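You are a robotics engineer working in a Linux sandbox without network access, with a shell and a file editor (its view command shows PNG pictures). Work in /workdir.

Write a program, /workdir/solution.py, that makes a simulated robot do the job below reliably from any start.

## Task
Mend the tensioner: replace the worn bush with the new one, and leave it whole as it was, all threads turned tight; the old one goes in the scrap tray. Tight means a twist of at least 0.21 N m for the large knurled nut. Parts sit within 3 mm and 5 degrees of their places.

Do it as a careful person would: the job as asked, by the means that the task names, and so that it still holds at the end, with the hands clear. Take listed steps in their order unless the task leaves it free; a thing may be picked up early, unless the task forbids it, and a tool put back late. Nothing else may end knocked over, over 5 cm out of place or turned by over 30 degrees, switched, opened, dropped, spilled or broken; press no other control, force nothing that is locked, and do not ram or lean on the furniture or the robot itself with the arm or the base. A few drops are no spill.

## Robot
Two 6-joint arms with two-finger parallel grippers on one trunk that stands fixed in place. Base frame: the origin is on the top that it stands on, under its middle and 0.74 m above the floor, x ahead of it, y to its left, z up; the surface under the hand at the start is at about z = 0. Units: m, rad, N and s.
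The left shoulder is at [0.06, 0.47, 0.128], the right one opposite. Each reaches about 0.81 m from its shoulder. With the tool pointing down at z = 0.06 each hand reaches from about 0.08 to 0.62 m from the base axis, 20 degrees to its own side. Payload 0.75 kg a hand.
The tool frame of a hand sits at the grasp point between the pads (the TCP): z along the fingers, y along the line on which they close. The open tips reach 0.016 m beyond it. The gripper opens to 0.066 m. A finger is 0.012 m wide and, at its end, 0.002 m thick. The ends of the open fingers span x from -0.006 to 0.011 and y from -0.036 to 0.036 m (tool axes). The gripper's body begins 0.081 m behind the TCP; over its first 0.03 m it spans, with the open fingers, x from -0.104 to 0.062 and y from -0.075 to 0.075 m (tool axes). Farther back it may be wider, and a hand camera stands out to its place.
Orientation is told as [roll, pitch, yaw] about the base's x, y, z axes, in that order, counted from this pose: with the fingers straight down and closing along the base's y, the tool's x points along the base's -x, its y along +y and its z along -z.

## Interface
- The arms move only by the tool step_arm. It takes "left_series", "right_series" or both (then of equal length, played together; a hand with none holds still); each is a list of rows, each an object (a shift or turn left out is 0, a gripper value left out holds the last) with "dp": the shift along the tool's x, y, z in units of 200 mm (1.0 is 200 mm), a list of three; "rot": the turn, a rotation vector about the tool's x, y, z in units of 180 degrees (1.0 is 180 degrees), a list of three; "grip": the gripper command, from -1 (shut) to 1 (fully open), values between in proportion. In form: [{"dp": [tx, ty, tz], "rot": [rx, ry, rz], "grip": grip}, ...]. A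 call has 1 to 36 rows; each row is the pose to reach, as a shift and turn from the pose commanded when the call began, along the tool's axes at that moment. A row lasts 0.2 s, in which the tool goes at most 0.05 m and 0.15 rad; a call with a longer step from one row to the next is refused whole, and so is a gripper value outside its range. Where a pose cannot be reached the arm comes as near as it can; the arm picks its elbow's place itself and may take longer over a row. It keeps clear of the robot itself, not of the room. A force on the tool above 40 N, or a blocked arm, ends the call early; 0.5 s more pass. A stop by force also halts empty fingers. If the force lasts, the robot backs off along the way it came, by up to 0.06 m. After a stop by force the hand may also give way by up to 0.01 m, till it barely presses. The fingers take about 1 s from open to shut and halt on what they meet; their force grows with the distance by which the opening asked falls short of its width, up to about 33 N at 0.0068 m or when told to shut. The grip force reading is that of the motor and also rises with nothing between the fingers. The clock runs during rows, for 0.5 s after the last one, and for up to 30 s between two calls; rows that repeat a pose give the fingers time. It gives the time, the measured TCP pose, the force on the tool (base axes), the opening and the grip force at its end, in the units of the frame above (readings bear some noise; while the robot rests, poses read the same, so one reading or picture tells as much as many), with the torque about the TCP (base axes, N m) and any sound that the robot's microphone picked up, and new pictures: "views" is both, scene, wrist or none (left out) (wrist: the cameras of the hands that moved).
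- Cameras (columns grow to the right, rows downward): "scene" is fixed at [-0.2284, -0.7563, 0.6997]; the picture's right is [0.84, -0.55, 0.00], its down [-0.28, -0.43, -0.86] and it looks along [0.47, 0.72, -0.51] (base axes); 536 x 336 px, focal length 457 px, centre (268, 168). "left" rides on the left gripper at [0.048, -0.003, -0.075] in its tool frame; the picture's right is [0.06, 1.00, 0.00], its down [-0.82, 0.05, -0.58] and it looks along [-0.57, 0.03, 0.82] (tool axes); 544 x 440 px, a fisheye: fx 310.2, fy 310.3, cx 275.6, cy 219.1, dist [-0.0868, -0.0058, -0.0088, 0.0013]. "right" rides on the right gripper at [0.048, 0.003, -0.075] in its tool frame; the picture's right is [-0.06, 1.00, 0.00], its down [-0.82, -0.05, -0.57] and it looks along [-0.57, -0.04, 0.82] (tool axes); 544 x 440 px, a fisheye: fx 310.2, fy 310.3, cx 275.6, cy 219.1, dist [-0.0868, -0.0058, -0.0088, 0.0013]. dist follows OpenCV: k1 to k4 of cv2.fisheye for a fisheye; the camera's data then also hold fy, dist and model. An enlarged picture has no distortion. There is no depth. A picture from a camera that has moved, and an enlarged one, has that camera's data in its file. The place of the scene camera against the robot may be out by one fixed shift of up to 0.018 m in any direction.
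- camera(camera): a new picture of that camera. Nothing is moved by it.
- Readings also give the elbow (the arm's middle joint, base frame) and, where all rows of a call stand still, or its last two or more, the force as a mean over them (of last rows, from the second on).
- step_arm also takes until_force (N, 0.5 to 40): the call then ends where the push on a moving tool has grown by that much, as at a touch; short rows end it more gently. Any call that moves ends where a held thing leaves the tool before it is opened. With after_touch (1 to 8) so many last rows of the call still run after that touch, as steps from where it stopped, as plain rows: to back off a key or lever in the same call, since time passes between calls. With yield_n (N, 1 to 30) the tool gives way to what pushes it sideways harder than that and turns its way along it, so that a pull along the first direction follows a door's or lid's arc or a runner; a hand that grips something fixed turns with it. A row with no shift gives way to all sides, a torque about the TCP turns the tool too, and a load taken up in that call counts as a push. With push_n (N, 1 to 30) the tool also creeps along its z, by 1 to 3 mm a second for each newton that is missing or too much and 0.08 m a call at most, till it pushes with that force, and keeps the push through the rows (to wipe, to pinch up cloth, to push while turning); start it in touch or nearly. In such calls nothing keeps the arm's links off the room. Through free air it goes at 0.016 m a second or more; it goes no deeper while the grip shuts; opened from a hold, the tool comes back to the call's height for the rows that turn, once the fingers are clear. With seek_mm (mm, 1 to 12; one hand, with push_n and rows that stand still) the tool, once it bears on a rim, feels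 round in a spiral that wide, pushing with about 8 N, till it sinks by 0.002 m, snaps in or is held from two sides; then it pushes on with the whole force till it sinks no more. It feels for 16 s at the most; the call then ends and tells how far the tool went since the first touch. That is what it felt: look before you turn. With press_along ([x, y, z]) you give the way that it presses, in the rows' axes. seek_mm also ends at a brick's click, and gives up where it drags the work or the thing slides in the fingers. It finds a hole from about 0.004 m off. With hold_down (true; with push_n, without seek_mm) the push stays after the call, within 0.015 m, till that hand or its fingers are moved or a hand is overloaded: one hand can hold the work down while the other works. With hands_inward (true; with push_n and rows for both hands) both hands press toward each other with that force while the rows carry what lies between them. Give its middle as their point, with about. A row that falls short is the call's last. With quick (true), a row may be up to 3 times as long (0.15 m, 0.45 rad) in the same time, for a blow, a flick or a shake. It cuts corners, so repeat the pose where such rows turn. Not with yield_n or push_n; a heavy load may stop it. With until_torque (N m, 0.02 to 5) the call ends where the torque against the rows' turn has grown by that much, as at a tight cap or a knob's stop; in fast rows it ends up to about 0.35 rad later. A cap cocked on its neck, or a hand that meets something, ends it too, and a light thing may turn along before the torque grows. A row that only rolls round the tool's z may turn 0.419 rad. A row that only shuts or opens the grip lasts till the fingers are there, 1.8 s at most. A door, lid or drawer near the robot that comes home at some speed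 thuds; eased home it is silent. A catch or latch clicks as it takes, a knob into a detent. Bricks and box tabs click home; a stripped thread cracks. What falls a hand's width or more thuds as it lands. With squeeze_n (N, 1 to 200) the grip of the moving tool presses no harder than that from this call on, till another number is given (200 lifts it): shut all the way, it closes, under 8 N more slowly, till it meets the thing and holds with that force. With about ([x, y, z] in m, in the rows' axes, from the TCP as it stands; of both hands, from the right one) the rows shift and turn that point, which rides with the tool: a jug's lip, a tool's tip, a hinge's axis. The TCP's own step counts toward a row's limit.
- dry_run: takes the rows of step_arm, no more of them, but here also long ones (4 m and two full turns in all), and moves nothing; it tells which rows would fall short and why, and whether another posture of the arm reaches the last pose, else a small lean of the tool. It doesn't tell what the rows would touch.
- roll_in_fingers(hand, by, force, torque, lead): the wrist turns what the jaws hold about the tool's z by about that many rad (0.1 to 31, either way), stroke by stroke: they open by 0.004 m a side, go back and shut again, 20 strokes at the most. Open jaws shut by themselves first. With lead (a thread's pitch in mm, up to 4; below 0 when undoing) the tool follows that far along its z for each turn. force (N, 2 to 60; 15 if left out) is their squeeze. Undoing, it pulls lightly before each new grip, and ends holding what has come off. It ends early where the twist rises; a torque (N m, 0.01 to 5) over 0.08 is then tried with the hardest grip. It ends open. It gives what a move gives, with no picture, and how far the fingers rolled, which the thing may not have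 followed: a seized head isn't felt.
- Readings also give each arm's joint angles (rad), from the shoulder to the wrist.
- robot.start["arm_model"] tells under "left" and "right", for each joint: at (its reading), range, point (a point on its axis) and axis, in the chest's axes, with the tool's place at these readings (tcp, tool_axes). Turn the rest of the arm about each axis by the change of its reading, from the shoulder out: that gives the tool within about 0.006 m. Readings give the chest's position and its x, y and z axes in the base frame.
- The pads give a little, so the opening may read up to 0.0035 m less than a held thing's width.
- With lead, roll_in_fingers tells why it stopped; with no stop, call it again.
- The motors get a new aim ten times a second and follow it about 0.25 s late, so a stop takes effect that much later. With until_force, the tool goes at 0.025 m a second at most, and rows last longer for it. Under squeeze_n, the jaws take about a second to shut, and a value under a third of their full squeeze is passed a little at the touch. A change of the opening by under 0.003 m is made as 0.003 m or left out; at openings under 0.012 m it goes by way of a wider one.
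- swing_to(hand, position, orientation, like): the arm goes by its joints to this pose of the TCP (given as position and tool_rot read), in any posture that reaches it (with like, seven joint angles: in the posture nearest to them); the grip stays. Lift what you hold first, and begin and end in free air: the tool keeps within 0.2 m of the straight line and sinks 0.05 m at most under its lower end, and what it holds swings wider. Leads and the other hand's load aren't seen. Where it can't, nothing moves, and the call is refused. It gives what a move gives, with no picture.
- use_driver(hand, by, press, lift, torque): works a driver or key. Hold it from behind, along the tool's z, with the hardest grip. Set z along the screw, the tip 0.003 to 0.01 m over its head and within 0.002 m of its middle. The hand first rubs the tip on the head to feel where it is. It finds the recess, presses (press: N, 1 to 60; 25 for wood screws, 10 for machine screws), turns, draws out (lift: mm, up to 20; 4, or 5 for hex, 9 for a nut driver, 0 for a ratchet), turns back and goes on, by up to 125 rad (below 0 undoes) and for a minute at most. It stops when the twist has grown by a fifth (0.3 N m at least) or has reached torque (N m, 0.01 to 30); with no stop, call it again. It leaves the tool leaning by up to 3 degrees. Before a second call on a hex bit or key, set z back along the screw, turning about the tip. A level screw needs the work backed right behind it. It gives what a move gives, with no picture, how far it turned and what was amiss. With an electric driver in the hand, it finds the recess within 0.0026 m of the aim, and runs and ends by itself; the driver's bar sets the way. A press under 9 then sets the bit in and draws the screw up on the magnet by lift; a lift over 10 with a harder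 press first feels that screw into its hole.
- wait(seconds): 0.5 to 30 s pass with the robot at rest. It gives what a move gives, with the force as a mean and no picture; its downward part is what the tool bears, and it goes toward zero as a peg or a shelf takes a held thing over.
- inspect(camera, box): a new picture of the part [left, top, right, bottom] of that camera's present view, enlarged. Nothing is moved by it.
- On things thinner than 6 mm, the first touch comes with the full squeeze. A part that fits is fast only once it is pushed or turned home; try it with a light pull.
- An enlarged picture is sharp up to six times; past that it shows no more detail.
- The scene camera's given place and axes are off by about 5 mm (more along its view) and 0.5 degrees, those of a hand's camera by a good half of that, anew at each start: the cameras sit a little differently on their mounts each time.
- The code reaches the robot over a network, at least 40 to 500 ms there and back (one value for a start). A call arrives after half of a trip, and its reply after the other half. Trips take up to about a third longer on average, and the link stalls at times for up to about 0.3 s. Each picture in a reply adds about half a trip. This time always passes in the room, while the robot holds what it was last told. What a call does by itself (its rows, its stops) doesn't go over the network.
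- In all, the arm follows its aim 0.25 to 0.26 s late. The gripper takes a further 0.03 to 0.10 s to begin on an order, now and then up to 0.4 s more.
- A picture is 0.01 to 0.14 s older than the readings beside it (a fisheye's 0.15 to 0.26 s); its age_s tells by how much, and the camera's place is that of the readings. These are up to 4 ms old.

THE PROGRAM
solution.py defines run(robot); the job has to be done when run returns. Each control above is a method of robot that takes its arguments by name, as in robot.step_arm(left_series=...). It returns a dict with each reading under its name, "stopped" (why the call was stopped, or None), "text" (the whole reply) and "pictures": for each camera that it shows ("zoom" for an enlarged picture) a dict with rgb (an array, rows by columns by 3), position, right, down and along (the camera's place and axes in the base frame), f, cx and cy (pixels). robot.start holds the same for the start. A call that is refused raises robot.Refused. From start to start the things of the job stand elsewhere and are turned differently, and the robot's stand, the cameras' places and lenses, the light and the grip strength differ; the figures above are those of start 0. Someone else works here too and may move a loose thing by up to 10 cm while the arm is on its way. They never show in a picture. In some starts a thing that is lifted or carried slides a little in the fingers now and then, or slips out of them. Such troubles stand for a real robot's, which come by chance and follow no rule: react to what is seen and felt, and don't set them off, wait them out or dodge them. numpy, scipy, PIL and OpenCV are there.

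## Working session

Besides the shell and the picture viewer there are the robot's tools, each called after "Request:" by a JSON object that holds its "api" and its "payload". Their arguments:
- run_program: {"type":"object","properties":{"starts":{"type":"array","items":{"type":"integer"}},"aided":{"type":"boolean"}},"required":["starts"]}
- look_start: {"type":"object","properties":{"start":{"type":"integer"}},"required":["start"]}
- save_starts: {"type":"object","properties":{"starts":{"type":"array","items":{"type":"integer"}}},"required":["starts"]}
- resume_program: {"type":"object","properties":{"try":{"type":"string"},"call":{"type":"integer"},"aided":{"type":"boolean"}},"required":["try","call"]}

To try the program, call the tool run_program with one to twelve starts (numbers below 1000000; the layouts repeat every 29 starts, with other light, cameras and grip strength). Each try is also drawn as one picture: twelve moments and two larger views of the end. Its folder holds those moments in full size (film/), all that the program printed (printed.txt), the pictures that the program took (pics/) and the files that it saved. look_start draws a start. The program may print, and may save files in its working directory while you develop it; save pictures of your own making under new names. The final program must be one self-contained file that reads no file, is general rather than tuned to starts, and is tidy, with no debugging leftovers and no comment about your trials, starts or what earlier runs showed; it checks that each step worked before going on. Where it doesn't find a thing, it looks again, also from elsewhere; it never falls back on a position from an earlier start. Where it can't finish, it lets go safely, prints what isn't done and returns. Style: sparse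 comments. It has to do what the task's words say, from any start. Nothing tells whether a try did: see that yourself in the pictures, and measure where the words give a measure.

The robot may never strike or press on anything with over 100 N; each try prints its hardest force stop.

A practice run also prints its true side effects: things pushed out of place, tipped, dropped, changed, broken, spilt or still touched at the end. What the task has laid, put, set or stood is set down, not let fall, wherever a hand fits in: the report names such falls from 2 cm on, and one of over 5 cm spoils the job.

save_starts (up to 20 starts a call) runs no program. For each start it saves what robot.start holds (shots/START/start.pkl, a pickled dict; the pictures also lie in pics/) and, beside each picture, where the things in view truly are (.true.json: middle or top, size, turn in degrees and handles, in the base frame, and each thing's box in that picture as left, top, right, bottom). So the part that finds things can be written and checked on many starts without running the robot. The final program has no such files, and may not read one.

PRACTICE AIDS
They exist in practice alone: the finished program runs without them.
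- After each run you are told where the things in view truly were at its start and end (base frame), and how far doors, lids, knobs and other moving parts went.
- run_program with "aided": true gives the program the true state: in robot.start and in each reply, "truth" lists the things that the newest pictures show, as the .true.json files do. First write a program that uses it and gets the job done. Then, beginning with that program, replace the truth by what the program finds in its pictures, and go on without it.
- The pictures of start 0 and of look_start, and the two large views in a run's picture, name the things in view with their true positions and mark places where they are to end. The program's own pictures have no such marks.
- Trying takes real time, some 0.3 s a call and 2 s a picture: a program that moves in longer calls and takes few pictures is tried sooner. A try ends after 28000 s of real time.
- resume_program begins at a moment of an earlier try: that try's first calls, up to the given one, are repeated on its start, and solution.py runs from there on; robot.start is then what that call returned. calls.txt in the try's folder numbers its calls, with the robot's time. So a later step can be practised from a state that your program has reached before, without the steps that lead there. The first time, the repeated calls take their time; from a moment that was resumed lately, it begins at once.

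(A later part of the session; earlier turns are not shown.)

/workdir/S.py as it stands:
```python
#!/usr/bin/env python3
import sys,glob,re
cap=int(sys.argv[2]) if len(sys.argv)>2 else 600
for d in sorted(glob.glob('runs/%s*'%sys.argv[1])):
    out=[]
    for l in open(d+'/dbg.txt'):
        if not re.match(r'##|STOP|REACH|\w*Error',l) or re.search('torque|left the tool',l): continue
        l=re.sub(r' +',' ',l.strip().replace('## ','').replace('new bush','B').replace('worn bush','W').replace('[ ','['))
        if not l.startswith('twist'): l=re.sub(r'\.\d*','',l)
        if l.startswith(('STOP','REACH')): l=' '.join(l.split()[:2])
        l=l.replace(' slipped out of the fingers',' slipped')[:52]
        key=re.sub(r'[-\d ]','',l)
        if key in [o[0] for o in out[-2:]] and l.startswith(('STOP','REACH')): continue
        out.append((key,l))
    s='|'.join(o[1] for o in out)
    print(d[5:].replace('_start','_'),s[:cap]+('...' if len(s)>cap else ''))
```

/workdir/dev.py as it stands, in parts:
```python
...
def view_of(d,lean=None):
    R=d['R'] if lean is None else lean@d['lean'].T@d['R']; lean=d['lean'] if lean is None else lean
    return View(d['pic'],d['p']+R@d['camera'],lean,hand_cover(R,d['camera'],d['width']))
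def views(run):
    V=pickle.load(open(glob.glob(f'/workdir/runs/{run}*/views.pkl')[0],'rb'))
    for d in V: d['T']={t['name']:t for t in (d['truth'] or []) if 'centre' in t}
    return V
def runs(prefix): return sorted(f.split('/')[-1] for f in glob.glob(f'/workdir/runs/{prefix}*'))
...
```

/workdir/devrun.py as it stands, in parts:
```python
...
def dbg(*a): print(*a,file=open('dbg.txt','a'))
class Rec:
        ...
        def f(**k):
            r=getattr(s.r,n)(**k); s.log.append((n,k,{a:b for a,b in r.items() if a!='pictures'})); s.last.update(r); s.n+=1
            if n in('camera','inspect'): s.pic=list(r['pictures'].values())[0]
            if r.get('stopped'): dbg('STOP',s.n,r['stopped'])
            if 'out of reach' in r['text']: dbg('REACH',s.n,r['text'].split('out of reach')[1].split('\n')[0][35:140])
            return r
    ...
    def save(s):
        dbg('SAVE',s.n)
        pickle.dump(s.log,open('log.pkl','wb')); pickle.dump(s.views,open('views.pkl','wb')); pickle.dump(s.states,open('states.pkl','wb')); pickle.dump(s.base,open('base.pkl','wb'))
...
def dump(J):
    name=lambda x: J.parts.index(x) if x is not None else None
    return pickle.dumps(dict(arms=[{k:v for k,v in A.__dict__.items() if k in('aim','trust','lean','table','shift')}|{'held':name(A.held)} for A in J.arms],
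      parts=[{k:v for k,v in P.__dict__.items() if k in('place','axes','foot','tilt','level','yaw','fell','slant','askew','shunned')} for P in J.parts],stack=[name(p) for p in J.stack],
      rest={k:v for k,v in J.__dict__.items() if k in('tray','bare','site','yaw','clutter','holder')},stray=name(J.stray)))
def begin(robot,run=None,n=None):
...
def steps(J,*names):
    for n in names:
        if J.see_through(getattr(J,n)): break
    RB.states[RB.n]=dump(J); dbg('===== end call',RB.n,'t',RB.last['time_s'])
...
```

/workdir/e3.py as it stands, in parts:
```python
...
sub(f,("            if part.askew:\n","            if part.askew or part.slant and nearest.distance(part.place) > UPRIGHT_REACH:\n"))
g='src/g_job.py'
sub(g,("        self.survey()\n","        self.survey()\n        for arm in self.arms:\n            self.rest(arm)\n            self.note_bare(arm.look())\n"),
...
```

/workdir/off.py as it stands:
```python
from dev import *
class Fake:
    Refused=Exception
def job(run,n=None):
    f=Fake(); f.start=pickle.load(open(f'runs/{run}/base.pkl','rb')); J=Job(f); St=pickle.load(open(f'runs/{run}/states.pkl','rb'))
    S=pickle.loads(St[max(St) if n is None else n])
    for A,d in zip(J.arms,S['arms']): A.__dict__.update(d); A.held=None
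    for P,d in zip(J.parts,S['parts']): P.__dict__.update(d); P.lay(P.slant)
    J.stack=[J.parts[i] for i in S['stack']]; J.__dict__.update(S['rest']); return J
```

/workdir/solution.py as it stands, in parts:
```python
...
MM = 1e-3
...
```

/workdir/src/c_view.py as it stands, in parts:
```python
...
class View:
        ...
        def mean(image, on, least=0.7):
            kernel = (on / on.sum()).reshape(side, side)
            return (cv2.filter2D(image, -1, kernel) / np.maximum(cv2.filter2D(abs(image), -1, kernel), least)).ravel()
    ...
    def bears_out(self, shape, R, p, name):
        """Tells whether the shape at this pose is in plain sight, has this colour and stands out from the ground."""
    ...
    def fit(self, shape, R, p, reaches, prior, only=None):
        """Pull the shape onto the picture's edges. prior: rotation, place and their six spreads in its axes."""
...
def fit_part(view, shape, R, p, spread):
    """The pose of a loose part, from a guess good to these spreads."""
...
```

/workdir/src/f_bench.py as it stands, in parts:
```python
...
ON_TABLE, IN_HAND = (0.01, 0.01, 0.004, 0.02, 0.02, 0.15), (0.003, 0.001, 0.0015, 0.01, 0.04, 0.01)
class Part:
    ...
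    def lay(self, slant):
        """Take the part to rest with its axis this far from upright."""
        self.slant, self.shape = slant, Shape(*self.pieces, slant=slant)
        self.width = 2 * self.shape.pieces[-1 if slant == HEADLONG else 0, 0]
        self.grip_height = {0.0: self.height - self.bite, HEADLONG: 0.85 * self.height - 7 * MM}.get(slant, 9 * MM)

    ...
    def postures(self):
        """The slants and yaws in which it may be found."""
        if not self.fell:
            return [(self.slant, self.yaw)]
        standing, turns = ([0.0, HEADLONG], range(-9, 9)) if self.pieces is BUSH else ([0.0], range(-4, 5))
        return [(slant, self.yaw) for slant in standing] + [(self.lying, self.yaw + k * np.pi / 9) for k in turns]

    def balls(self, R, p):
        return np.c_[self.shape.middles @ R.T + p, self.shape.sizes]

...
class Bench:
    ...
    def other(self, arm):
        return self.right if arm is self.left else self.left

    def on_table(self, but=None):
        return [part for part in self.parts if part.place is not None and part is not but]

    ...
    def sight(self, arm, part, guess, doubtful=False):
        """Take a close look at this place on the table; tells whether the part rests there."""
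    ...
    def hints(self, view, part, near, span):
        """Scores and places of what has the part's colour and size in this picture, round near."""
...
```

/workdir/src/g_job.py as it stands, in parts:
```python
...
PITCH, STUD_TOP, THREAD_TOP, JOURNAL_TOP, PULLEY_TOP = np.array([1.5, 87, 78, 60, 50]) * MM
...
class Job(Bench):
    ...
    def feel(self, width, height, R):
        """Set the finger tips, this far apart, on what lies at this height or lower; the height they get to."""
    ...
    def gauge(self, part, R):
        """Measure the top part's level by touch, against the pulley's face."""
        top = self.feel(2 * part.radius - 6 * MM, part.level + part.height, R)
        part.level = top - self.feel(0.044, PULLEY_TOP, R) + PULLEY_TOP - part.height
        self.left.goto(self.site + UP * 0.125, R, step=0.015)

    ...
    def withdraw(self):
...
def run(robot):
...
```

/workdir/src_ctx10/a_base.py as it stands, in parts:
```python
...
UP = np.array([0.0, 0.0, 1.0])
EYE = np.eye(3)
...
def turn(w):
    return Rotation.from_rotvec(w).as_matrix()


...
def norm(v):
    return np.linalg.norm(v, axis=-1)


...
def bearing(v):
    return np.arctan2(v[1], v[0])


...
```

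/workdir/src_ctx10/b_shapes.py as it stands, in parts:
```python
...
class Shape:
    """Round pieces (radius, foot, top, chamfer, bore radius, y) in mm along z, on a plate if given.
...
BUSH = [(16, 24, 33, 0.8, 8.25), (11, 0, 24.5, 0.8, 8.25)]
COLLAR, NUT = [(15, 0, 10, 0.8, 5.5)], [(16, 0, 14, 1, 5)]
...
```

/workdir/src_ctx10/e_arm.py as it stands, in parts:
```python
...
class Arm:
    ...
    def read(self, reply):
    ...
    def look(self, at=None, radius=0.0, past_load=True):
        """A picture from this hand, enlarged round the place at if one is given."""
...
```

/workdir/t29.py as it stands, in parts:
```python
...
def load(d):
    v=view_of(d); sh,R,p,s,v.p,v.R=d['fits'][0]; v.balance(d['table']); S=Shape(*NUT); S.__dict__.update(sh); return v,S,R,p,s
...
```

```bash
cd /workdir && cat > t33.py <<'E'
from off import *
import re
from multiprocessing import Pool
cv2.setNumThreads(1)
def do(run):
    txt=open(f'runs/{run}/dbg.txt').read(); V=views(run); out=[]; rng=np.random.default_rng(int(run[-4:]))
    for m in re.finditer(r'sight v(\d+) (collar|nut) True \[(.*?)\] \[(.*?)\](.*) (\d\.\d\d)\n',txt):
        if 'slant 90' in m[5] or (run=='061_start3028' and int(m[1])>60): continue
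        d=V[int(m[1])]; v=view_of(d); sh,R,p,s,v.p,v.R=max(d['fits'],key=lambda f:f[3])
        own,riv=(COLLAR,NUT) if m[2]=='collar' else (NUT,COLLAR)
        g=p+rng.normal(0,1,3)*[.003,.003,.005]; row=[m[2]=='collar',s,norm(p-v.p)]
        for sz in (0.004,0.008):
            sp=(0.01,0.01,sz,0.02,0.02,0.15)
            a=fit_part(v,Shape(*own),EYE,g,sp); b=fit_part(v,Shape(*riv),EYE,g,sp)
            row+=[a[2],b[2],norm(a[1]-p)]
        out.append(row)
    return out
if __name__=='__main__':
    r=np.array(sum(Pool().map(do,sum([runs(r) for r in ('052','058','060','061')],[])),[]))
    np.save('t33.npy',r)
    for c in (1,0):
        x=r[r[:,0]==c]; print('collar' if c else 'nut',len(x))
        for k in (3,6):
            P=[0,1,5,50,95,99,100]
            print('  own',np.percentile(x[:,k],P),'rival',np.percentile(x[:,k+1],P)); print('  diff',np.percentile(x[:,k]-x[:,k+1],P),'err',np.percentile(x[:,k+2],P)*1e3)
E
time OMP_NUM_THREADS=1 python3 t33.py
```

```text
collar 197
  own [0.19 0.33 0.37 0.48 0.55 0.59 0.61] rival [0.12 0.18 0.26 0.34 0.4  0.41 0.44]
  diff [-0.01 -0.    0.03  0.14  0.24  0.33  0.38] err [0.   0.   0.03 0.3  4.49 6.27 6.37]
  own [0.2  0.36 0.38 0.48 0.56 0.59 0.61] rival [0.14 0.19 0.28 0.34 0.39 0.42 0.43]
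  diff [-0.01  0.01  0.05  0.14  0.24  0.3   0.37] err [0.   0.   0.01 0.12 5.76 6.52 9.98]
nut 198
  own [0.26 0.46 0.47 0.53 0.72 0.73 0.76] rival [0.17 0.21 0.26 0.36 0.44 0.47 0.48]
  diff [-0.15  0.06  0.09  0.2   0.34  0.39  0.42] err [0.   0.   0.02 0.18 0.64 1.1  5.93]
  own [0.45 0.46 0.47 0.53 0.72 0.73 0.76] rival [0.25 0.29 0.31 0.38 0.47 0.51 0.53]
  diff [0.06 0.07 0.09 0.18 0.3  0.32 0.35] err [0.   0.   0.01 0.07 0.27 0.57 5.08]
real	0m45.909s
user	1m25.923s
sys	0m2.642s
```

```bash
cd /workdir && cat > t34.py <<'E'
from off import *
import re
from multiprocessing import Pool
cv2.setNumThreads(1)
def face(v,pieces,R,p):
    r,_,top,ch,bore=pieces[0]
    return v.fit(Shape((r-ch/2,top-0.1,top,0,bore+ch/2)),R,p,[3],(R,p,ON_TABLE))[2]
def do(run):
    try: txt=open(f'runs/{run}/dbg.txt').read(); V=views(run)
    except Exception: return []
    out=[]; rng=np.random.default_rng(1)
    for m in re.finditer(r'sight v(\d+) (.+?) (True|False) \[(.*?)\](.*) (\d\.\d\d)\n',txt):
        d=V[int(m[1])]
        if not d.get('fits') or len(d['fits'][0])<6: continue
        kind=m[2]+(' edge' if 'slant 90' in m[5] and m[3]=='True' else '')+('' if m[3]=='True' else ' F')
        if 'bush' in kind and rng.random()>0.12: continue
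        if kind=='nut' and rng.random()>0.3: continue
        v=view_of(d); sh,R,p,s,v.p,v.R=max(d['fits'],key=lambda f:f[3]); g=np.array(m[4].split(),float)/1e3
        if 'edge' in kind: g=np.r_[p[:2],g[2]]
        a=fit_part(v,Shape(*COLLAR),EYE,g,ON_TABLE); b=fit_part(v,Shape(*NUT),EYE,g,ON_TABLE)
        out.append((kind,run,int(m[1]),a[2],face(v,COLLAR,*a[:2]),b[2],face(v,NUT,*b[:2])))
    return out
if __name__=='__main__':
    r=sum(Pool().map(do,sum([runs(r) for r in ('043','045','046','047','048','049','050','051','052','058','060','061')],[])),[])
    pickle.dump(r,open('t34.pkl','wb')); P=[0,2,10,50,90,100]
    for kind in sorted({x[0] for x in r}):
        x=np.array([x[3:] for x in r if x[0]==kind]); print(kind,len(x),'as collar',np.percentile(x[:,0],P),'face',np.percentile(x[:,1],P),'nutface',np.percentile(x[:,3],P))
E
time OMP_NUM_THREADS=1 python3 t34.py
```

```text
collar 621 as collar [0.33 0.35 0.37 0.44 0.53 0.61] face [0.6  0.71 0.77 0.82 0.89 0.93] nutface [0.58 0.72 0.77 0.83 0.87 0.91]
collar F 953 as collar [0.03 0.04 0.07 0.16 0.32 0.35] face [0.04 0.09 0.13 0.35 0.86 0.94] nutface [0.05 0.08 0.14 0.34 0.83 0.94]
collar edge 17 as collar [0.07 0.08 0.12 0.17 0.28 0.34] face [0.11 0.14 0.2  0.35 0.45 0.52] nutface [0.15 0.16 0.19 0.34 0.41 0.46]
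new bush 102 as collar [0.12 0.12 0.15 0.24 0.31 0.41] face [0.29 0.31 0.36 0.52 0.59 0.81] nutface [0.25 0.31 0.37 0.5  0.59 0.77]
new bush F 8 as collar [0.04 0.04 0.04 0.11 0.18 0.22] face [0.08 0.08 0.09 0.23 0.39 0.45] nutface [0.07 0.07 0.08 0.29 0.42 0.45]
nut 98 as collar [0.22 0.29 0.32 0.36 0.4  0.47] face [0.46 0.68 0.75 0.86 0.9  0.96] nutface [0.53 0.69 0.74 0.78 0.83 0.88]
nut F 373 as collar [0.03 0.04 0.07 0.13 0.23 0.51] face [0.05 0.08 0.11 0.23 0.39 0.87] nutface [0.04 0.08 0.12 0.23 0.46 0.79]
nut edge 34 as collar [0.08 0.08 0.09 0.21 0.26 0.29] face [0.13 0.14 0.16 0.4  0.55 0.62] nutface [0.12 0.14 0.16 0.43 0.54 0.68]
worn bush 33 as collar [0.12 0.13 0.15 0.22 0.32 0.45] face [0.27 0.29 0.33 0.49 0.58 0.8 ] nutface [0.27 0.29 0.31 0.47 0.61 0.73]
worn bush F 55 as collar [0.06 0.06 0.08 0.19 0.26 0.43] face [0.1  0.12 0.13 0.42 0.51 0.77] nutface [0.15 0.15 0.19 0.4  0.5  0.8 ]
real	2m17.265s
user	4m25.376s
sys	0m2.950s
```

```bash
cd /workdir && diff -r src src_ctx10 | grep -c '^[<>]'; python3 - <<'E'
import pickle,collections,numpy as np
r=pickle.load(open('/workdir/t34.pkl','rb'))
x=[a for a in r if a[0]=='collar F' and a[4]>0.7]
print(collections.Counter(a[1] for a in x))
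x=np.array([a[3:] for a in x]); print(np.percentile(x[:,0],[0,5,50,100]),'rival wins',(x[:,2]>x[:,0]).mean(), np.percentile(x[:,2]-x[:,0],[0,10,25,50,75,90,100]))
for k in ('collar','nut'):
    x=np.array([a[3:] for a in r if a[0]==k]); d=(x[:,0]-x[:,2])*(1 if k=='collar' else -1); print(k,np.percentile(d,[0,1,2,5,10,50]))
E
grep -n "def sight(self" -A16 src/f_bench.py
```

```text
32
Counter({'051_start2140': 58, '061_start3028': 55, '051_start2126': 43, '045_start2047': 4, '058_start5026': 4, '043_start2040': 3, '043_start2058': 2, '060_start3028': 2})
[0.14951282 0.1882526  0.31797117 0.35319112] rival wins 0.7660818713450293 [-0.15352426 -0.06201338  0.02381651  0.14301318  0.21898881  0.31630325
  0.3769508 ]
collar [-0.3521763  -0.33489753 -0.32670562 -0.30343965 -0.2640466   0.10511429]
nut [-0.0718891  -0.02442234  0.03749142  0.08954878  0.10715434  0.18027496]
204:    def sight(self, arm, part, guess, doubtful=False):
205-        """Take a close look at this place on the table; tells whether the part rests there."""
206-        view, fits = arm.look(guess + UP * part.height * 0.7, 0.038), []
207-        for slant, yaw in part.postures():
208-            shape, R = Shape(*part.pieces, slant=slant), turn(UP * yaw)
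209-            R, p, score = fit_part(view, shape, R, guess - R @ shape.middle * [1, 1, 0], ON_TABLE)
210-            least = 0.53 if doubtful and slant == np.pi / 2 else 0.35
211-            if score > least and (not doubtful or view.bears_out(shape, R, p, part.colour)):
212-                fits.append((score, slant, bearing(R[:, 0]), p))
213-        if fits:
214-            _, slant, part.yaw, part.place = max(fits, key=lambda f: f[0])
215-            part.lay(slant)
216-            part.askew = False
217-        return bool(fits)
218-
219-    def hints(self, view, part, near, span):
220-        """Scores and places of what has the part's colour and size in this picture, round near."""
```

```bash
cd /workdir && python3 - <<'E'
def sub(p,old,new):
    s=open(p).read(); assert s.count(old)==1,old; open(p,'w').write(s.replace(old,new))
s=open('src/f_bench.py').read()
old=s[s.index("    def sight(self, arm, part, guess"):s.index("    def hints(self")]
sub('src/f_bench.py',old,'''    def sight(self, arm, part, guess, doubtful=False):
        """Take a close look at this place on the table; tells whether the part rests there, and not its like."""
        view = arm.look(guess + UP * part.height * 0.7, 0.038)
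        fits = [(fit, part) for fit in part.matches(view, guess, doubtful)]
        if fits and (doubtful or part.fell):
            fits += [((score - 0.02, *pose), other) for other in self.on_table(part) if other.colour == part.colour
                     for score, *pose in other.matches(view, guess, True)]
        if not fits:
            return False
        (_, slant, yaw, place), seen = max(fits, key=lambda f: f[0][0])
        seen.yaw, seen.place, seen.askew = yaw, place, False
        seen.lay(slant)
        return seen is part

''')
sub('src/f_bench.py','''    def balls(self, R, p):
''','''    def matches(self, view, guess, doubtful):
        """The scores, slants, yaws and places with which the picture shows it at rest near guess."""
        for slant, yaw in self.postures():
            shape, R = Shape(*self.pieces, slant=slant), turn(UP * yaw)
            R, p, score = fit_part(view, shape, R, guess - R @ shape.middle * [1, 1, 0], ON_TABLE)
            plain = score > (0.53 if doubtful and slant == np.pi / 2 else 0.35)
            if not plain and not slant and self.pieces is not BUSH:
                # of a shiny ring only the face may show
                r, _, top, chamfer, bore = self.pieces[0]
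                face = Shape((r - chamfer / 2, top - 0.1, top, 0, bore + chamfer / 2))
                plain = view.fit(face, R, p, [3], (R, p, ON_TABLE))[2] > 0.7
            if plain and (not doubtful or view.bears_out(shape, R, p, self.colour)):
                yield score, slant, bearing(R[:, 0]), p

    def balls(self, R, p):
''')
E
awk 'length>120' src/*.py; cat exp_rec.py; ls runs/061_start3028/ ; grep -n "=====" runs/061_start3028/dbg.txt | head -20
cat > exp_res.py <<'E'
def run(robot):
  J=begin(robot,'061_start3028',332)
  try: steps(J,'fit_collar','fit_nut'); J.withdraw()
  except Exception as e: dbg(traceback.format_exc()); print(repr(e))
  finally: RB.save()
E
./mk.sh exp_res.py
```

```text
import traceback
RNG=np.random.default_rng()
def toss(J,P):
    A=J.left
    J.fetch(P,A); a=A.p+A.R@P.foot; R=J.over_spindle()
    while True:
        d=RNG.uniform(0.025,0.09); u=unit((a-J.site)*[1,1,0]); u=turn(UP*RNG.normal()*0.5)@u; spot=J.site+u*d
        if norm(spot[:2])>0.09 and A.distance(spot)<0.53: break
    J.travel(A,*P.carried(spot+UP*CLEAR,J.stance(A,P,spot)))
    v=A.R.T@flat(RNG.uniform(0,7))*RNG.uniform(0,0.1)
    A.held=None; A.play([{'dp':(v*k).tolist(),'grip':0.25} for k in (1,2,2)],A.ik(A.p+A.R@v*0.4,A.R,A.aim)); A.held=P
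    dbg('## DROP',P.name,'at',(A.p+A.R@P.foot-J.site)*1e3,'call',RB.n)
    try: A.grip(0)
    except Failed: pass
def run(robot):
  J=begin(robot)
  try:
    steps(J,'look_round','take_off_nut','take_off_collar')
    for P in (J.new,J.nut,J.new,J.collar,J.new,J.new):
        def step_toss(): toss(J,P)
        def step_back():
            if P in J.stack: J.approach(J.over_spindle(),(0.15,0.125)); J.grip_on_spindle(P,J.over_spindle()); J.lift_off()
            else: J.fetch(P,J.left)
            J.put_aside()
        m=J.see_through(step_toss) or J.see_through(step_back)
        dbg('## RESULT',P.name,m,RB.last['time_s'])
        if m: print('gave up',P.name,m); break
    J.withdraw()
  except Exception as e: dbg(traceback.format_exc()); print(repr(e))
  finally: RB.save()
base.pkl
calls.txt
dbg.txt
film
film.png
log.pkl
pics
printed.txt
solution.py
states.pkl
views.pkl
1:===== look_round call 0 t 0.0
11:===== take_off_nut call 12 t 20.9
69:===== take_off_collar call 92 t 155.3
98:===== take_out_bush call 128 t 197.1
153:===== scrap_bush call 211 t 320.3
184:===== fit_bush call 245 t 362.7
250:===== fit_collar call 332 t 471.5
730:===== end 805 1004.1
```

Request:
{"api": "resume_program", "payload": {"try": "061_start3028", "call": 332}}

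```text
start 3028: the program ran to its end; ended at 788 s after 227 calls; force stops 0; side effects: none; picture: runs/062_start3028/film.png
truly, at the start (base frame, m): jockey pulley middle [0.26, -0.01, 0.037], turned -90.0 degrees; new bush middle [0.343, 0.025, 0.017], turned -92.0 degrees; steel end collar middle [0.26, -0.01, 0.065], turned -90.0 degrees; large knurled nut middle [0.26, -0.01, 0.077], turned -90.0 degrees; worn bush middle [0.26, -0.01, 0.043], turned -90.0 degrees; scrap tray top [0.353, -0.314, 0.004], turned -106.0 degrees; scrap tray middle [0.353, -0.314, 0.015], turned -106.0 degrees; leaflet middle [0.592, -0.023, 0.133], turned -100.0 degrees
truly, at the end (base frame, m): jockey pulley middle [0.26, -0.01, 0.037], turned -88.0 degrees; new bush middle [0.26, -0.01, 0.043], turned -143.0 degrees; steel end collar middle [0.26, -0.01, 0.065], turned -90.0 degrees; large knurled nut middle [0.26, -0.01, 0.077], turned -102.0 degrees; worn bush middle [0.349, -0.318, 0.021], turned 112.0 degrees; scrap tray top [0.353, -0.314, 0.004], turned -106.0 degrees; scrap tray middle [0.353, -0.314, 0.015], turned -106.0 degrees
```

```bash
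cd /workdir && grep -v '^    s' runs/062_start3028/dbg.txt | grep -v goto | cut -c1-140 | head -50; cat > t35.py <<'E'
from off import *
import re
z=[]
for run in runs('052')+runs('058')+runs('060')+runs('061'):
    St=pickle.load(open(f'runs/{run}/states.pkl','rb')); txt=open(f'runs/{run}/dbg.txt').read()
    c={m[1]:int(m[2]) for m in re.finditer(r'===== (\w+) call (\d+)',txt)}
    if 'fit_nut' not in c: continue
    f=[float(x) for x in re.findall(r'feel 50 -> (\S+)',txt)]
    z.append([pickle.loads(St[c[k]])['rest']['site'][2]*1e3 for k in ('take_off_nut','take_off_collar','take_out_bush','scrap_bush','fit_collar','fit_nut')]+f[:3])
z=np.array([r for r in z if len(r)==9]); print(z.mean(0),z.std(0)); print(z.min(0),z.max(0)); print(np.corrcoef(z[:,4],z[:,6])[0,1])
E
python3 t35.py
```

```text
===== fit_collar call 0 t 471.5
  sight v0 collar True [284.81 133.08  10.  ] [ 9.22 -4.62  1.39]  0.27
   P v1 0.34 d [-3.7  -2.75 -4.14] [-0.01  0.14  0.03]
  sight v1 collar True [294.04 128.46  11.39] [-4.35  1.51 -4.14]  0.34
   P v2 0.39 d [-1.56 -1.42 -5.68] [ 0.21 -0.17  0.05]
  sight v2 collar True [289.68 129.97   7.25] [-2.05  0.49 -5.68]  0.39
 close collar True l #11 t484 p[294.4 132.4  19.9] w29.1 F[-0.5  3.1  5.7] T[-0.04 -0.26 -0.04]
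   P v3 0.45 d [-1.56 -0.12  0.65] [ 0.06 -2.02  0.  ]
   P v3 0.35 d [ 0.8   0.14 -0.82] [ 0.01  0.2  -0.  ]
   P v3 0.45 d [-1.25 -0.12 -0.27] [ 0.04  0.9  -0.  ]
   P v3 0.40 d [-0.6  -0.07 -1.51] [ 0.01  0.98 -0.  ]
   P v3 0.37 d [-0.26 -0.06 -1.43] [ 0.01  0.32 -0.  ]
  held [ 2.66 -0.12 18.72] [ 0.15 -6.02  0.01] []
   P v4 0.53 d [-0.26 -0.02  0.32] [ 0.06  0.83 -0.  ]
  held [ 2.95 -0.15 18.42] [ 0.09 -5.19  0.01] []
   T v5 2 0.49 d [-0.93 -0.11 -7.47] [-0.81 -2.44 -1.73]
   P v6 0.51 d [-0.12  0.    0.14] [ 0.07  0.49 -0.  ]
  held [ 3.08 -0.14 18.3 ] [ 0.02 -4.71  0.01] []
   T v7 2 0.51 d [-1.66 -0.35 -0.46] [-0.08 -0.17  0.97]
   P v8 0.57 d [-0.2   0.16  0.74] [ 0.05  0.74 -0.  ]
  held [ 3.35  0.01 17.57] [-0.03 -3.97  0.01] []
   T v9 2 0.52 d [-2.17  0.71  1.07] [ 0.15 -3.81  0.72]
   P v10 0.56 d [-0.05  0.04 -0.1 ] [ 0.03  2.54 -0.  ]
  held [ 3.39  0.05 17.67] [-0.06 -1.43  0.01] []
   T v11 2 0.49 d [-0.99  0.46 -0.31] [-0.57  0.48 -0.  ]
   P v12 0.62 d [-0.35 -0.02  0.32] [ 0.08  1.09 -0.  ]
  held [ 3.74  0.03 17.37] [-0.14 -0.34  0.01] []
   T v13 2 0.48 d [1.66 0.25 0.89] [-0.41  3.58 -0.24]
  feel 70 -> 69.5
  feel 50 -> 50.3
 gauge collar 59.2
===== fit_nut call 88 t 570.3
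  sweep 5.4
   P v14 0.68 d [1.38 0.32 0.75] [ 0.41 -0.28 -0.04]
  sight v14 nut True [203.55 109.51   4.37] [ 0.82 -1.16  0.75]  0.68
   P v15 0.52 d [ 0.04 -1.08 -0.4 ] [ 0.28 -0.29 -0.17]
  sight v15 nut True [204.36 108.35   5.12] [-0.98 -0.45 -0.4 ]  0.52
   P v16 0.47 d [-0.63 -0.3  -1.07] [ 0.65 -0.15 -0.21]
  sight v16 nut True [203.38 107.91   4.73] [-0.51  0.47 -1.07]  0.47
 close nut True l #98 t581 p[206.1 108.8  20.4] w31.0 F[ 2.  -0.9  8.9] T[ 0.3  -0.12 -0.08]
   P v17 0.49 d [0.39 0.07 0.4 ] [ 0.03 -0.22  0.  ]
   P v17 0.53 d [0.41 0.07 0.33] [ 0.01 -1.71  0.  ]
   P v17 0.42 d [0.28 0.1  0.23] [ 0.02  5.23 -0.  ]
   P v17 0.41 d [ 0.14  0.03 -0.28] [-0.02  0.17  0.  ]
   P v17 0.31 d [0.29 0.08 0.06] [-0.01 -2.03 -0.  ]
   P v17 0.35 d [-0.35 -0.02 -0.17] [-0.02 -0.92 -0.  ]
   P v17 0.33 d [ 0.63  0.03 -0.44] [ 0.01  0.34 -0.  ]
  held [ 1.01  0.07 16.34] [ 0.05  5.4  -0.  ] []
   P v18 0.53 d [0.01 0.07 0.28] [ 0.   -0.09  0.  ]
  held [ 0.97  0.14 16.06] [ 0.05  5.31 -0.  ] []
[-2.66 -0.26  0.01 -0.04 -0.15 -0.28 50.57 50.81 50.15] [3.46 1.63 1.59 1.55 1.74 2.36 0.74 1.02 0.63]
[-8.61 -3.38 -2.96 -3.4  -3.42 -4.79 48.5  48.9  48.8 ] [ 3.86  3.78  3.85  3.43  5.85  5.93 53.   53.   51.3 ]
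-0.36302358723430983
```

```bash
cd /workdir && python3 - <<'E'
def sub(p,old,new):
    s=open(p).read(); assert s.count(old)==1,old; open(p,'w').write(s.replace(old,new))
sub('src/g_job.py',"""        part.level = top - self.feel(0.044, PULLEY_TOP, R) + PULLEY_TOP - part.height
""","""        error = self.feel(0.044, PULLEY_TOP, R) - PULLEY_TOP
        part.level = top - error - part.height
        self.site = self.site + UP * np.clip(error, -6 * MM, 3 * MM)
""")
E
./mk.sh exp_full.py && python3 -c "import ast;ast.parse(open('solution.py').read())"
```

```text
(no output)
```

Request:
{"api": "run_program", "payload": {"starts": [3043,3044,3045,3046,3047,3048,3049,3050,3051,3052,3053,3054]}}

```text
start 3043: the program ran to its end; ended at 691 s after 516 calls; force stops 0; side effects: none; picture: runs/063_start3043/film.png
truly, at the start (base frame, m): jockey pulley middle [0.26, 0.09, 0.037], turned -90.0 degrees; new bush middle [0.218, -0.039, 0.017], turned -139.0 degrees; steel end collar middle [0.26, 0.09, 0.065], turned -90.0 degrees; large knurled nut middle [0.26, 0.09, 0.077], turned -90.0 degrees; worn bush middle [0.26, 0.09, 0.043], turned -90.0 degrees; scrap tray top [0.365, -0.217, 0.004], turned -112.0 degrees; scrap tray middle [0.365, -0.217, 0.015], turned -112.0 degrees; leaflet middle [0.555, 0.161, 0.133], turned -82.0 degrees
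truly, at the end (base frame, m): jockey pulley middle [0.26, 0.09, 0.037], turned -92.0 degrees; new bush middle [0.26, 0.09, 0.043], turned -126.0 degrees; steel end collar middle [0.26, 0.09, 0.065], turned -97.0 degrees; large knurled nut middle [0.26, 0.09, 0.077], turned -113.0 degrees; worn bush middle [0.367, -0.21, 0.021], turned -6.0 degrees; scrap tray top [0.365, -0.217, 0.004], turned -112.0 degrees; scrap tray middle [0.365, -0.217, 0.015], turned -112.0 degrees; leaflet middle [0.555, 0.161, 0.133], turned -82.0 degrees
The bush is replaced and the nut is tight.

start 3044: the program ran to its end; ended at 765 s after 553 calls; force stops 0; side effects: none; picture: runs/063_start3044/film.png
truly, at the start (base frame, m): jockey pulley middle [0.31, 0.04, 0.037], turned -90.0 degrees; new bush middle [0.179, -0.05, 0.017], turned 35.0 degrees; steel end collar middle [0.31, 0.04, 0.065], turned -90.0 degrees; large knurled nut middle [0.31, 0.04, 0.077], turned -90.0 degrees; worn bush middle [0.31, 0.04, 0.043], turned -90.0 degrees; scrap tray top [0.36, -0.124, 0.004], turned 85.0 degrees; scrap tray middle [0.36, -0.124, 0.015], turned 85.0 degrees; leaflet middle [0.626, 0.007, 0.133], turned -86.0 degrees
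truly, at the end (base frame, m): jockey pulley middle [0.31, 0.04, 0.037], turned -111.0 degrees; new bush middle [0.31, 0.04, 0.043], turned 35.0 degrees; steel end collar middle [0.31, 0.04, 0.065], turned -91.0 degrees; large knurled nut middle [0.31, 0.04, 0.077], turned -88.0 degrees; worn bush middle [0.36, -0.124, 0.021], turned -141.0 degrees; scrap tray top [0.36, -0.124, 0.004], turned 85.0 degrees; scrap tray middle [0.36, -0.124, 0.015], turned 85.0 degrees
The bush is replaced and the nut is tight.

start 3045: the program ran to its end; ended at 816 s after 552 calls; force stops 0; side effects: none; picture: runs/063_start3045/film.png
truly, at the start (base frame, m): jockey pulley middle [0.16, 0.09, 0.037], turned -90.0 degrees; new bush middle [0.075, 0.152, 0.017], turned -11.0 degrees; large knurled nut middle [0.16, 0.09, 0.077], turned -90.0 degrees; worn bush middle [0.16, 0.09, 0.043], turned -90.0 degrees; scrap tray top [0.139, -0.085, 0.004], turned -115.0 degrees; bronze billet middle [0.56, -0.41, 0.031], turned -90.0 degrees; axle grease tin middle [0.55, 0.56, 0.035], turned -5.0 degrees; leaflet middle [0.462, 0.148, 0.133], turned -77.0 degrees
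truly, at the end (base frame, m): jockey pulley middle [0.16, 0.09, 0.037], turned -104.0 degrees; new bush middle [0.16, 0.09, 0.043], turned -18.0 degrees; steel end collar middle [0.16, 0.09, 0.065], turned -128.0 degrees; large knurled nut middle [0.16, 0.09, 0.077], turned -118.0 degrees; worn bush middle [0.139, -0.087, 0.021], turned 20.0 degrees; scrap tray top [0.139, -0.085, 0.004], turned -115.0 degrees; leaflet middle [0.462, 0.148, 0.133], turned -77.0 degrees; scrap tray middle [0.139, -0.085, 0.015], turned -115.0 degrees; bronze billet middle [0.56, -0.41, 0.031], turned -90.0 degrees; axle grease tin middle [0.55, 0.56, 0.035], turned -5.0 degrees
The bush is replaced and the nut is tight.

start 3046: the program ran to its end; ended at 716 s after 536 calls; force stops 0; side effects: none; picture: runs/063_start3046/film.png
truly, at the start (base frame, m): jockey pulley middle [0.26, 0.09, 0.037], turned -90.0 degrees; new bush middle [0.364, 0.068, 0.017], turned 170.0 degrees; steel end collar middle [0.26, 0.09, 0.065], turned -90.0 degrees; large knurled nut middle [0.26, 0.09, 0.077], turned -90.0 degrees; worn bush middle [0.26, 0.09, 0.043], turned -90.0 degrees; scrap tray top [0.298, -0.141, 0.004], turned -80.0 degrees; scrap tray middle [0.298, -0.141, 0.015], turned -80.0 degrees; leaflet middle [0.569, 0.176, 0.133], turned -95.0 degrees
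truly, at the end (base frame, m): jockey pulley middle [0.26, 0.09, 0.037], turned -82.0 degrees; new bush middle [0.26, 0.09, 0.043], turned 169.0 degrees; steel end collar middle [0.26, 0.089, 0.065], turned -90.0 degrees; large knurled nut middle [0.26, 0.09, 0.077], turned -47.0 degrees; worn bush middle [0.296, -0.141, 0.021], turned 120.0 degrees; scrap tray top [0.298, -0.141, 0.004], turned -80.0 degrees; scrap tray middle [0.298, -0.141, 0.015], turned -80.0 degrees; leaflet middle [0.569, 0.176, 0.133], turned -95.0 degrees
The bush is replaced and the nut is tight.

start 3047: the program ran to its end; ended at 1991 s after 1439 calls; force stops 0; side effects: jockey nut on the floor; picture: runs/063_start3047/film.png
truly, at the start (base frame, m): jockey pulley middle [0.26, 0.09, 0.037], turned -90.0 degrees; new bush middle [0.135, -0.063, 0.017], turned 81.0 degrees; steel end collar middle [0.26, 0.09, 0.065], turned -90.0 degrees; large knurled nut middle [0.26, 0.09, 0.077], turned -90.0 degrees; worn bush middle [0.26, 0.09, 0.043], turned -90.0 degrees; scrap tray top [0.278, -0.234, 0.004], turned -118.0 degrees; leaflet middle [0.516, 0.009, 0.133], turned -88.0 degrees; scrap tray middle [0.278, -0.234, 0.015], turned -118.0 degrees
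truly, at the end (base frame, m): jockey pulley middle [0.26, 0.09, 0.037], turned -83.0 degrees; new bush middle [0.26, 0.09, 0.043], turned 111.0 degrees; steel end collar middle [0.26, 0.09, 0.065], turned -89.0 degrees; worn bush middle [0.273, -0.235, 0.021], turned 117.0 degrees; scrap tray top [0.278, -0.234, 0.004], turned -118.0 degrees; scrap tray middle [0.278, -0.234, 0.015], turned -118.0 degrees
Could not fit nut: the nut cannot be got back.
Not done: fit nut.

start 3048: the program ran to its end; ended at 727 s after 572 calls; force stops 0; side effects: none; picture: runs/063_start3048/film.png
truly, at the start (base frame, m): jockey pulley middle [0.11, 0.04, 0.037], turned -90.0 degrees; new bush middle [0.057, -0.079, 0.017], turned -170.0 degrees; steel end collar middle [0.11, 0.04, 0.065], turned -90.0 degrees; large knurled nut middle [0.11, 0.04, 0.077], turned -90.0 degrees; worn bush middle [0.11, 0.04, 0.043], turned -90.0 degrees; scrap tray top [0.177, -0.246, 0.004], turned -55.0 degrees; leaflet middle [0.432, -0.054, 0.133], turned -78.0 degrees; scrap tray middle [0.177, -0.246, 0.015], turned -55.0 degrees
truly, at the end (base frame, m): jockey pulley middle [0.11, 0.04, 0.037], turned -89.0 degrees; new bush middle [0.11, 0.04, 0.043], turned -77.0 degrees; steel end collar middle [0.11, 0.04, 0.065], turned -78.0 degrees; large knurled nut middle [0.11, 0.04, 0.077], turned -103.0 degrees; worn bush middle [0.177, -0.24, 0.021], turned 43.0 degrees; scrap tray top [0.177, -0.246, 0.004], turned -55.0 degrees; scrap tray middle [0.177, -0.246, 0.015], turned -55.0 degrees; bronze billet middle [0.51, -0.46, 0.031], turned -90.0 degrees; leaflet middle [0.432, -0.054, 0.133], turned -78.0 degrees; axle grease tin middle [0.5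, 0.51, 0.035], turned -5.0 degrees
The bush is replaced and the nut is tight.

start 3049: the program ran to its end; ended at 751 s after 571 calls; force stops 0; side effects: none; picture: runs/063_start3049/film.png
truly, at the start (base frame, m): jockey pulley middle [0.11, 0.04, 0.037], turned -90.0 degrees; new bush middle [0.116, -0.085, 0.017], turned 50.0 degrees; steel end collar middle [0.11, 0.04, 0.065], turned -90.0 degrees; large knurled nut middle [0.11, 0.04, 0.077], turned -90.0 degrees; worn bush middle [0.11, 0.04, 0.043], turned -90.0 degrees; scrap tray top [0.052, -0.225, 0.004], turned 135.0 degrees; leaflet middle [0.385, -0.073, 0.133], turned -107.0 degrees; scrap tray middle [0.052, -0.225, 0.015], turned 135.0 degrees
truly, at the end (base frame, m): jockey pulley middle [0.11, 0.04, 0.037], turned -82.0 degrees; new bush middle [0.11, 0.04, 0.043], turned 5.0 degrees; steel end collar middle [0.11, 0.04, 0.065], turned -91.0 degrees; large knurled nut middle [0.11, 0.04, 0.077], turned -93.0 degrees; worn bush middle [0.054, -0.23, 0.021], turned 79.0 degrees; scrap tray top [0.052, -0.225, 0.004], turned 135.0 degrees; leaflet middle [0.385, -0.073, 0.133], turned -107.0 degrees; bronze billet middle [0.51, -0.46, 0.031], turned -90.0 degrees; scrap tray middle [0.052, -0.225, 0.015], turned 135.0 degrees; axle grease tin middle [0.5, 0.51, 0.035], turned -5.0 degrees
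The bush is replaced and the nut is tight.

start 3050: the program ran to its end; ended at 872 s after 591 calls; force stops 0; side effects: none; picture: runs/063_start3050/film.png
truly, at the start (base frame, m): jockey pulley middle [0.26, 0.09, 0.037], turned -90.0 degrees; new bush middle [0.285, -0.107, 0.017], turned -45.0 degrees; steel end collar middle [0.26, 0.09, 0.065], turned -90.0 degrees; large knurled nut middle [0.26, 0.09, 0.077], turned -90.0 degrees; worn bush middle [0.26, 0.09, 0.043], turned -90.0 degrees; scrap tray top [0.173, -0.105, 0.004], turned -92.0 degrees; leaflet middle [0.475, -0.005, 0.133], turned -92.0 degrees; scrap tray middle [0.173, -0.105, 0.015], turned -92.0 degrees
truly, at the end (base frame, m): jockey pulley middle [0.26, 0.09, 0.037], turned -111.0 degrees; new bush middle [0.26, 0.09, 0.043], turned -79.0 degrees; steel end collar middle [0.26, 0.09, 0.065], turned -66.0 degrees; large knurled nut middle [0.26, 0.09, 0.077], turned -100.0 degrees; worn bush middle [0.174, -0.106, 0.021], turned 139.0 degrees; scrap tray top [0.173, -0.105, 0.004], turned -92.0 degrees; scrap tray middle [0.173, -0.105, 0.015], turned -92.0 degrees; leaflet middle [0.475, -0.005, 0.133], turned -92.0 degrees
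The bush is replaced and the nut is tight.

start 3051: the program ran to its end; ended at 765 s after 604 calls; force stops 0; side effects: none; picture: runs/063_start3051/film.png
truly, at the start (base frame, m): jockey pulley middle [0.21, 0.04, 0.037], turned -90.0 degrees; new bush middle [0.152, -0.078, 0.017], turned -100.0 degrees; steel end collar middle [0.21, 0.04, 0.065], turned -90.0 degrees; large knurled nut middle [0.21, 0.04, 0.077], turned -90.0 degrees; worn bush middle [0.21, 0.04, 0.043], turned -90.0 degrees; scrap tray top [0.352, -0.051, 0.004], turned -100.0 degrees; scrap tray middle [0.352, -0.051, 0.015], turned -100.0 degrees; leaflet middle [0.549, 0.035, 0.133], turned -89.0 degrees
truly, at the end (base frame, m): jockey pulley middle [0.21, 0.04, 0.037], turned -91.0 degrees; new bush middle [0.21, 0.04, 0.043], turned -69.0 degrees; steel end collar middle [0.21, 0.041, 0.065], turned -88.0 degrees; large knurled nut middle [0.21, 0.04, 0.077], turned -98.0 degrees; worn bush middle [0.349, -0.053, 0.021], turned 80.0 degrees; scrap tray top [0.352, -0.051, 0.004], turned -100.0 degrees; scrap tray middle [0.352, -0.051, 0.015], turned -100.0 degrees; bronze billet middle [0.61, -0.46, 0.031], turned -90.0 degrees; leaflet middle [0.549, 0.035, 0.133], turned -89.0 degrees; axle grease tin middle [0.6, 0.51, 0.035], turned -5.0 degrees
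The bush is replaced and the nut is tight.

start 3052: the program ran to its end; ended at 771 s after 601 calls; force stops 0; side effects: none; picture: runs/063_start3052/film.png
truly, at the start (base frame, m): jockey pulley middle [0.26, 0.09, 0.037], turned -90.0 degrees; new bush middle [0.181, 0.078, 0.017], turned -148.0 degrees; steel end collar middle [0.26, 0.09, 0.065], turned -90.0 degrees; large knurled nut middle [0.26, 0.09, 0.077], turned -90.0 degrees; worn bush middle [0.26, 0.09, 0.043], turned -90.0 degrees; scrap tray top [0.33, -0.186, 0.004], turned -60.0 degrees; scrap tray middle [0.33, -0.186, 0.015], turned -60.0 degrees; leaflet middle [0.577, 0.202, 0.133], turned -76.0 degrees
truly, at the end (base frame, m): jockey pulley middle [0.26, 0.09, 0.037], turned -87.0 degrees; new bush middle [0.26, 0.09, 0.043], turned -172.0 degrees; steel end collar middle [0.259, 0.09, 0.065], turned -129.0 degrees; large knurled nut middle [0.26, 0.09, 0.077], turned -109.0 degrees; worn bush middle [0.327, -0.187, 0.021], turned 94.0 degrees; scrap tray top [0.33, -0.186, 0.004], turned -60.0 degrees; scrap tray middle [0.33, -0.186, 0.015], turned -60.0 degrees; leaflet middle [0.577, 0.202, 0.133], turned -76.0 degrees
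The bush is replaced and the nut is tight.

start 3053: the program ran to its end; ended at 803 s after 523 calls; force stops 0; side effects: none; picture: runs/063_start3053/film.png
truly, at the start (base frame, m): jockey pulley middle [0.26, 0.09, 0.037], turned -90.0 degrees; new bush middle [0.14, 0.011, 0.017], turned 70.0 degrees; steel end collar middle [0.26, 0.09, 0.065], turned -90.0 degrees; large knurled nut middle [0.26, 0.09, 0.077], turned -90.0 degrees; worn bush middle [0.26, 0.09, 0.043], turned -90.0 degrees; scrap tray top [0.274, -0.201, 0.004], turned -120.0 degrees; scrap tray middle [0.274, -0.201, 0.015], turned -120.0 degrees; leaflet middle [0.505, 0.047, 0.133], turned -93.0 degrees
truly, at the end (base frame, m): jockey pulley middle [0.26, 0.09, 0.037], turned -95.0 degrees; new bush middle [0.26, 0.09, 0.043], turned 94.0 degrees; steel end collar middle [0.26, 0.091, 0.065], turned -90.0 degrees; large knurled nut middle [0.26, 0.09, 0.077], turned -87.0 degrees; worn bush middle [0.267, -0.215, 0.018], turned 138.0 degrees; scrap tray top [0.274, -0.201, 0.004], turned -120.0 degrees; scrap tray middle [0.274, -0.201, 0.015], turned -120.0 degrees; leaflet middle [0.505, 0.047, 0.133], turned -93.0 degrees
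The bush is replaced and the nut is tight.

start 3054: the program ran to its end; ended at 644 s after 504 calls; force stops 0; side effects: none; picture: runs/063_start3054/film.png
truly, at the start (base frame, m): jockey pulley middle [0.16, 0.09, 0.037], turned -90.0 degrees; new bush middle [0.075, 0.115, 0.017], turned -34.0 degrees; steel end collar middle [0.16, 0.09, 0.065], turned -90.0 degrees; large knurled nut middle [0.16, 0.09, 0.077], turned -90.0 degrees; worn bush middle [0.16, 0.09, 0.043], turned -90.0 degrees; scrap tray top [0.26, -0.107, 0.004], turned -61.0 degrees; bronze billet middle [0.56, -0.41, 0.031], turned -90.0 degrees; leaflet middle [0.496, 0.04, 0.133], turned -96.0 degrees; axle grease tin middle [0.55, 0.56, 0.035], turned -5.0 degrees; scrap tray middle [0.26, -0.107, 0.015], turned -61.0 degrees
truly, at the end (base frame, m): jockey pulley middle [0.16, 0.09, 0.037], turned -88.0 degrees; new bush middle [0.16, 0.09, 0.043], turned -12.0 degrees; steel end collar middle [0.16, 0.089, 0.065], turned -77.0 degrees; large knurled nut middle [0.16, 0.09, 0.077], turned -103.0 degrees; worn bush middle [0.261, -0.107, 0.021], turned 91.0 degrees; scrap tray top [0.26, -0.106, 0.004], turned -61.0 degrees; scrap tray middle [0.26, -0.106, 0.015], turned -61.0 degrees; bronze billet middle [0.56, -0.41, 0.031], turned -90.0 degrees; leaflet middle [0.496, 0.04, 0.133], turned -96.0 degrees; axle grease tin middle [0.55, 0.56, 0.035], turned -5.0 degrees
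The bush is replaced and the nut is tight.
```

```bash
cd /workdir; ./S.py 063 330; grep -n -m1 -B22 -A14 "## FAILED" runs/063_start3047/dbg.txt | grep -v '   P v' | cut -c1-140
```

```text
063_3043 twist 0.41
063_3044 twist 0.37
063_3045 FAILED 339 the collar slipped|found collar [57 229 -1] 0|twist 0.39
063_3046 found nut [270 185 4] 0|no pick nut|FAILED 398 the nut slipped|found nut [259 188 2] 0|twist 0.40
063_3047 FAILED 408 the nut slipped|found nut [195 198 5] 0|FAILED 429 the nut slipped|found nut [426 -200 3] 90|found nut [475 -193 3] 90|dislodged nut [475 -193 3] 90|no pick nut|stand_up nut [475 -193 3] 90 -82|found nut [519 -211 2] 90|dislodged nut [519 -211 2] 90|no pick nut|stand_up nut [519 -211 2] 90 -80|found nut [231 179 3] 0 ...
063_3048 no pick B|twist 0.37
063_3049 twist 0.37
063_3050 twist 0.40
063_3051 twist 0.44
063_3052 FAILED 399 the collar slipped|found collar [166 237 -3] 0|twist 0.38
063_3053 found W [170 -71 0] 78|no pick W|twist 0.37
063_3054 no pick B|twist 0.37
286-    s-4 f-2 [  0.17  -0.21 -18.54] foot61.0 [ 2.  -2.3 13.9] -0.04
287-    s-4 f-4 [  0.21  -0.19 -18.86] foot60.7 [ 1.2 -1.5 17.8] -0.08
288-    s-4 f-6 [  0.23   0.09 -18.49] foot61.1 [ 0.2  2.3 17.4] -0.07
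289-    s-3 f-0 [ 0.46 -0.78 -2.34]  [ 1.5 -1.5  3.3] -0.05
290-    s-3 f-0 [ 0.71 -1.26 -3.68]  [ 1.  -1.   9.4] -0.04
291-    s-3 f-2 [ 0.72 -1.38 -3.55]  [ 2.3 -2.8 13.7] -0.03
292-  feel 70 -> 71.5
293-    s-3 f-0 [ 0.24 -0.91 -3.15]  [0.1 1.4 3.4] 0.0
294-    s-3 f-0 [-0.04 -1.03 -3.26]  [0.1 1.3 6.5] -0.05
295-    s-3 f-2 [-0.02 -0.82 -3.51]  [-1.1  2.8 10.4] 0.03
296-  feel 50 -> 51.5
297- gauge collar 60.0
298-===== fit_nut call 397 t 486.5
299-  sweep 5.4
301-  sight v60 nut True [195.46 198.3    3.37] [-1.19 -0.96  0.68]  0.70
303-  sight v61 nut True [194.26 197.34   4.05] [ 0.94  0.12 -1.38]  0.52
305-  sight v62 nut True [195.2  197.46   2.67] [0.33 0.58 0.63]  0.53
306- close nut True l #407 t496 p[195.8 199.1  18.6] w31.1 F[-1.9  2.3  0.6] T[-0.19 -0.13  0.02]
307-STOP 408 stopped in row 4 (left hand): the held thing left the tool; the commanded pose is now the measured one
308:## FAILED 408 the nut slipped out of the fingers
309- goto True [ 1.48 -2.24  3.03] l #412 t503 p[198.2 196.  128. ] w65.9 F[ 0.6  0.1 -5.9] T[-0.23 -0.05  0.01]
310-  tray False [ 269.   -237.      6.22]
311-  hints v63 [('1.00', array([195., 198.])), ('0.55', array([295.,  24.])), ('0.46', array([291.,   0.]))]
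313-  sight v64 nut True [195.4  198.23   3.37] [-0.22  0.45  1.76] slant 0 yaw -63 0.66
314-## found nut [195.17 198.67   5.13] 0.0 
315-  sweep 5.4
317-  sight v65 nut True [195.17 198.67   3.37] [0.09 0.33 0.57] slant 0 yaw -63 0.70
319-  sight v66 nut True [195.27 199.01   3.93] [0.79 0.82 0.02] slant 0 yaw -63 0.53
321-  sight v67 nut True [196.06 199.83   3.95] [ 0.19  0.42 -0.38] slant 0 yaw -64 0.56
322- close nut True l #425 t516 p[196.  200.2  19.9] w31.1 F[-0.8 -1.1  4.9] T[ 0.08 -0.02  0.01]
```

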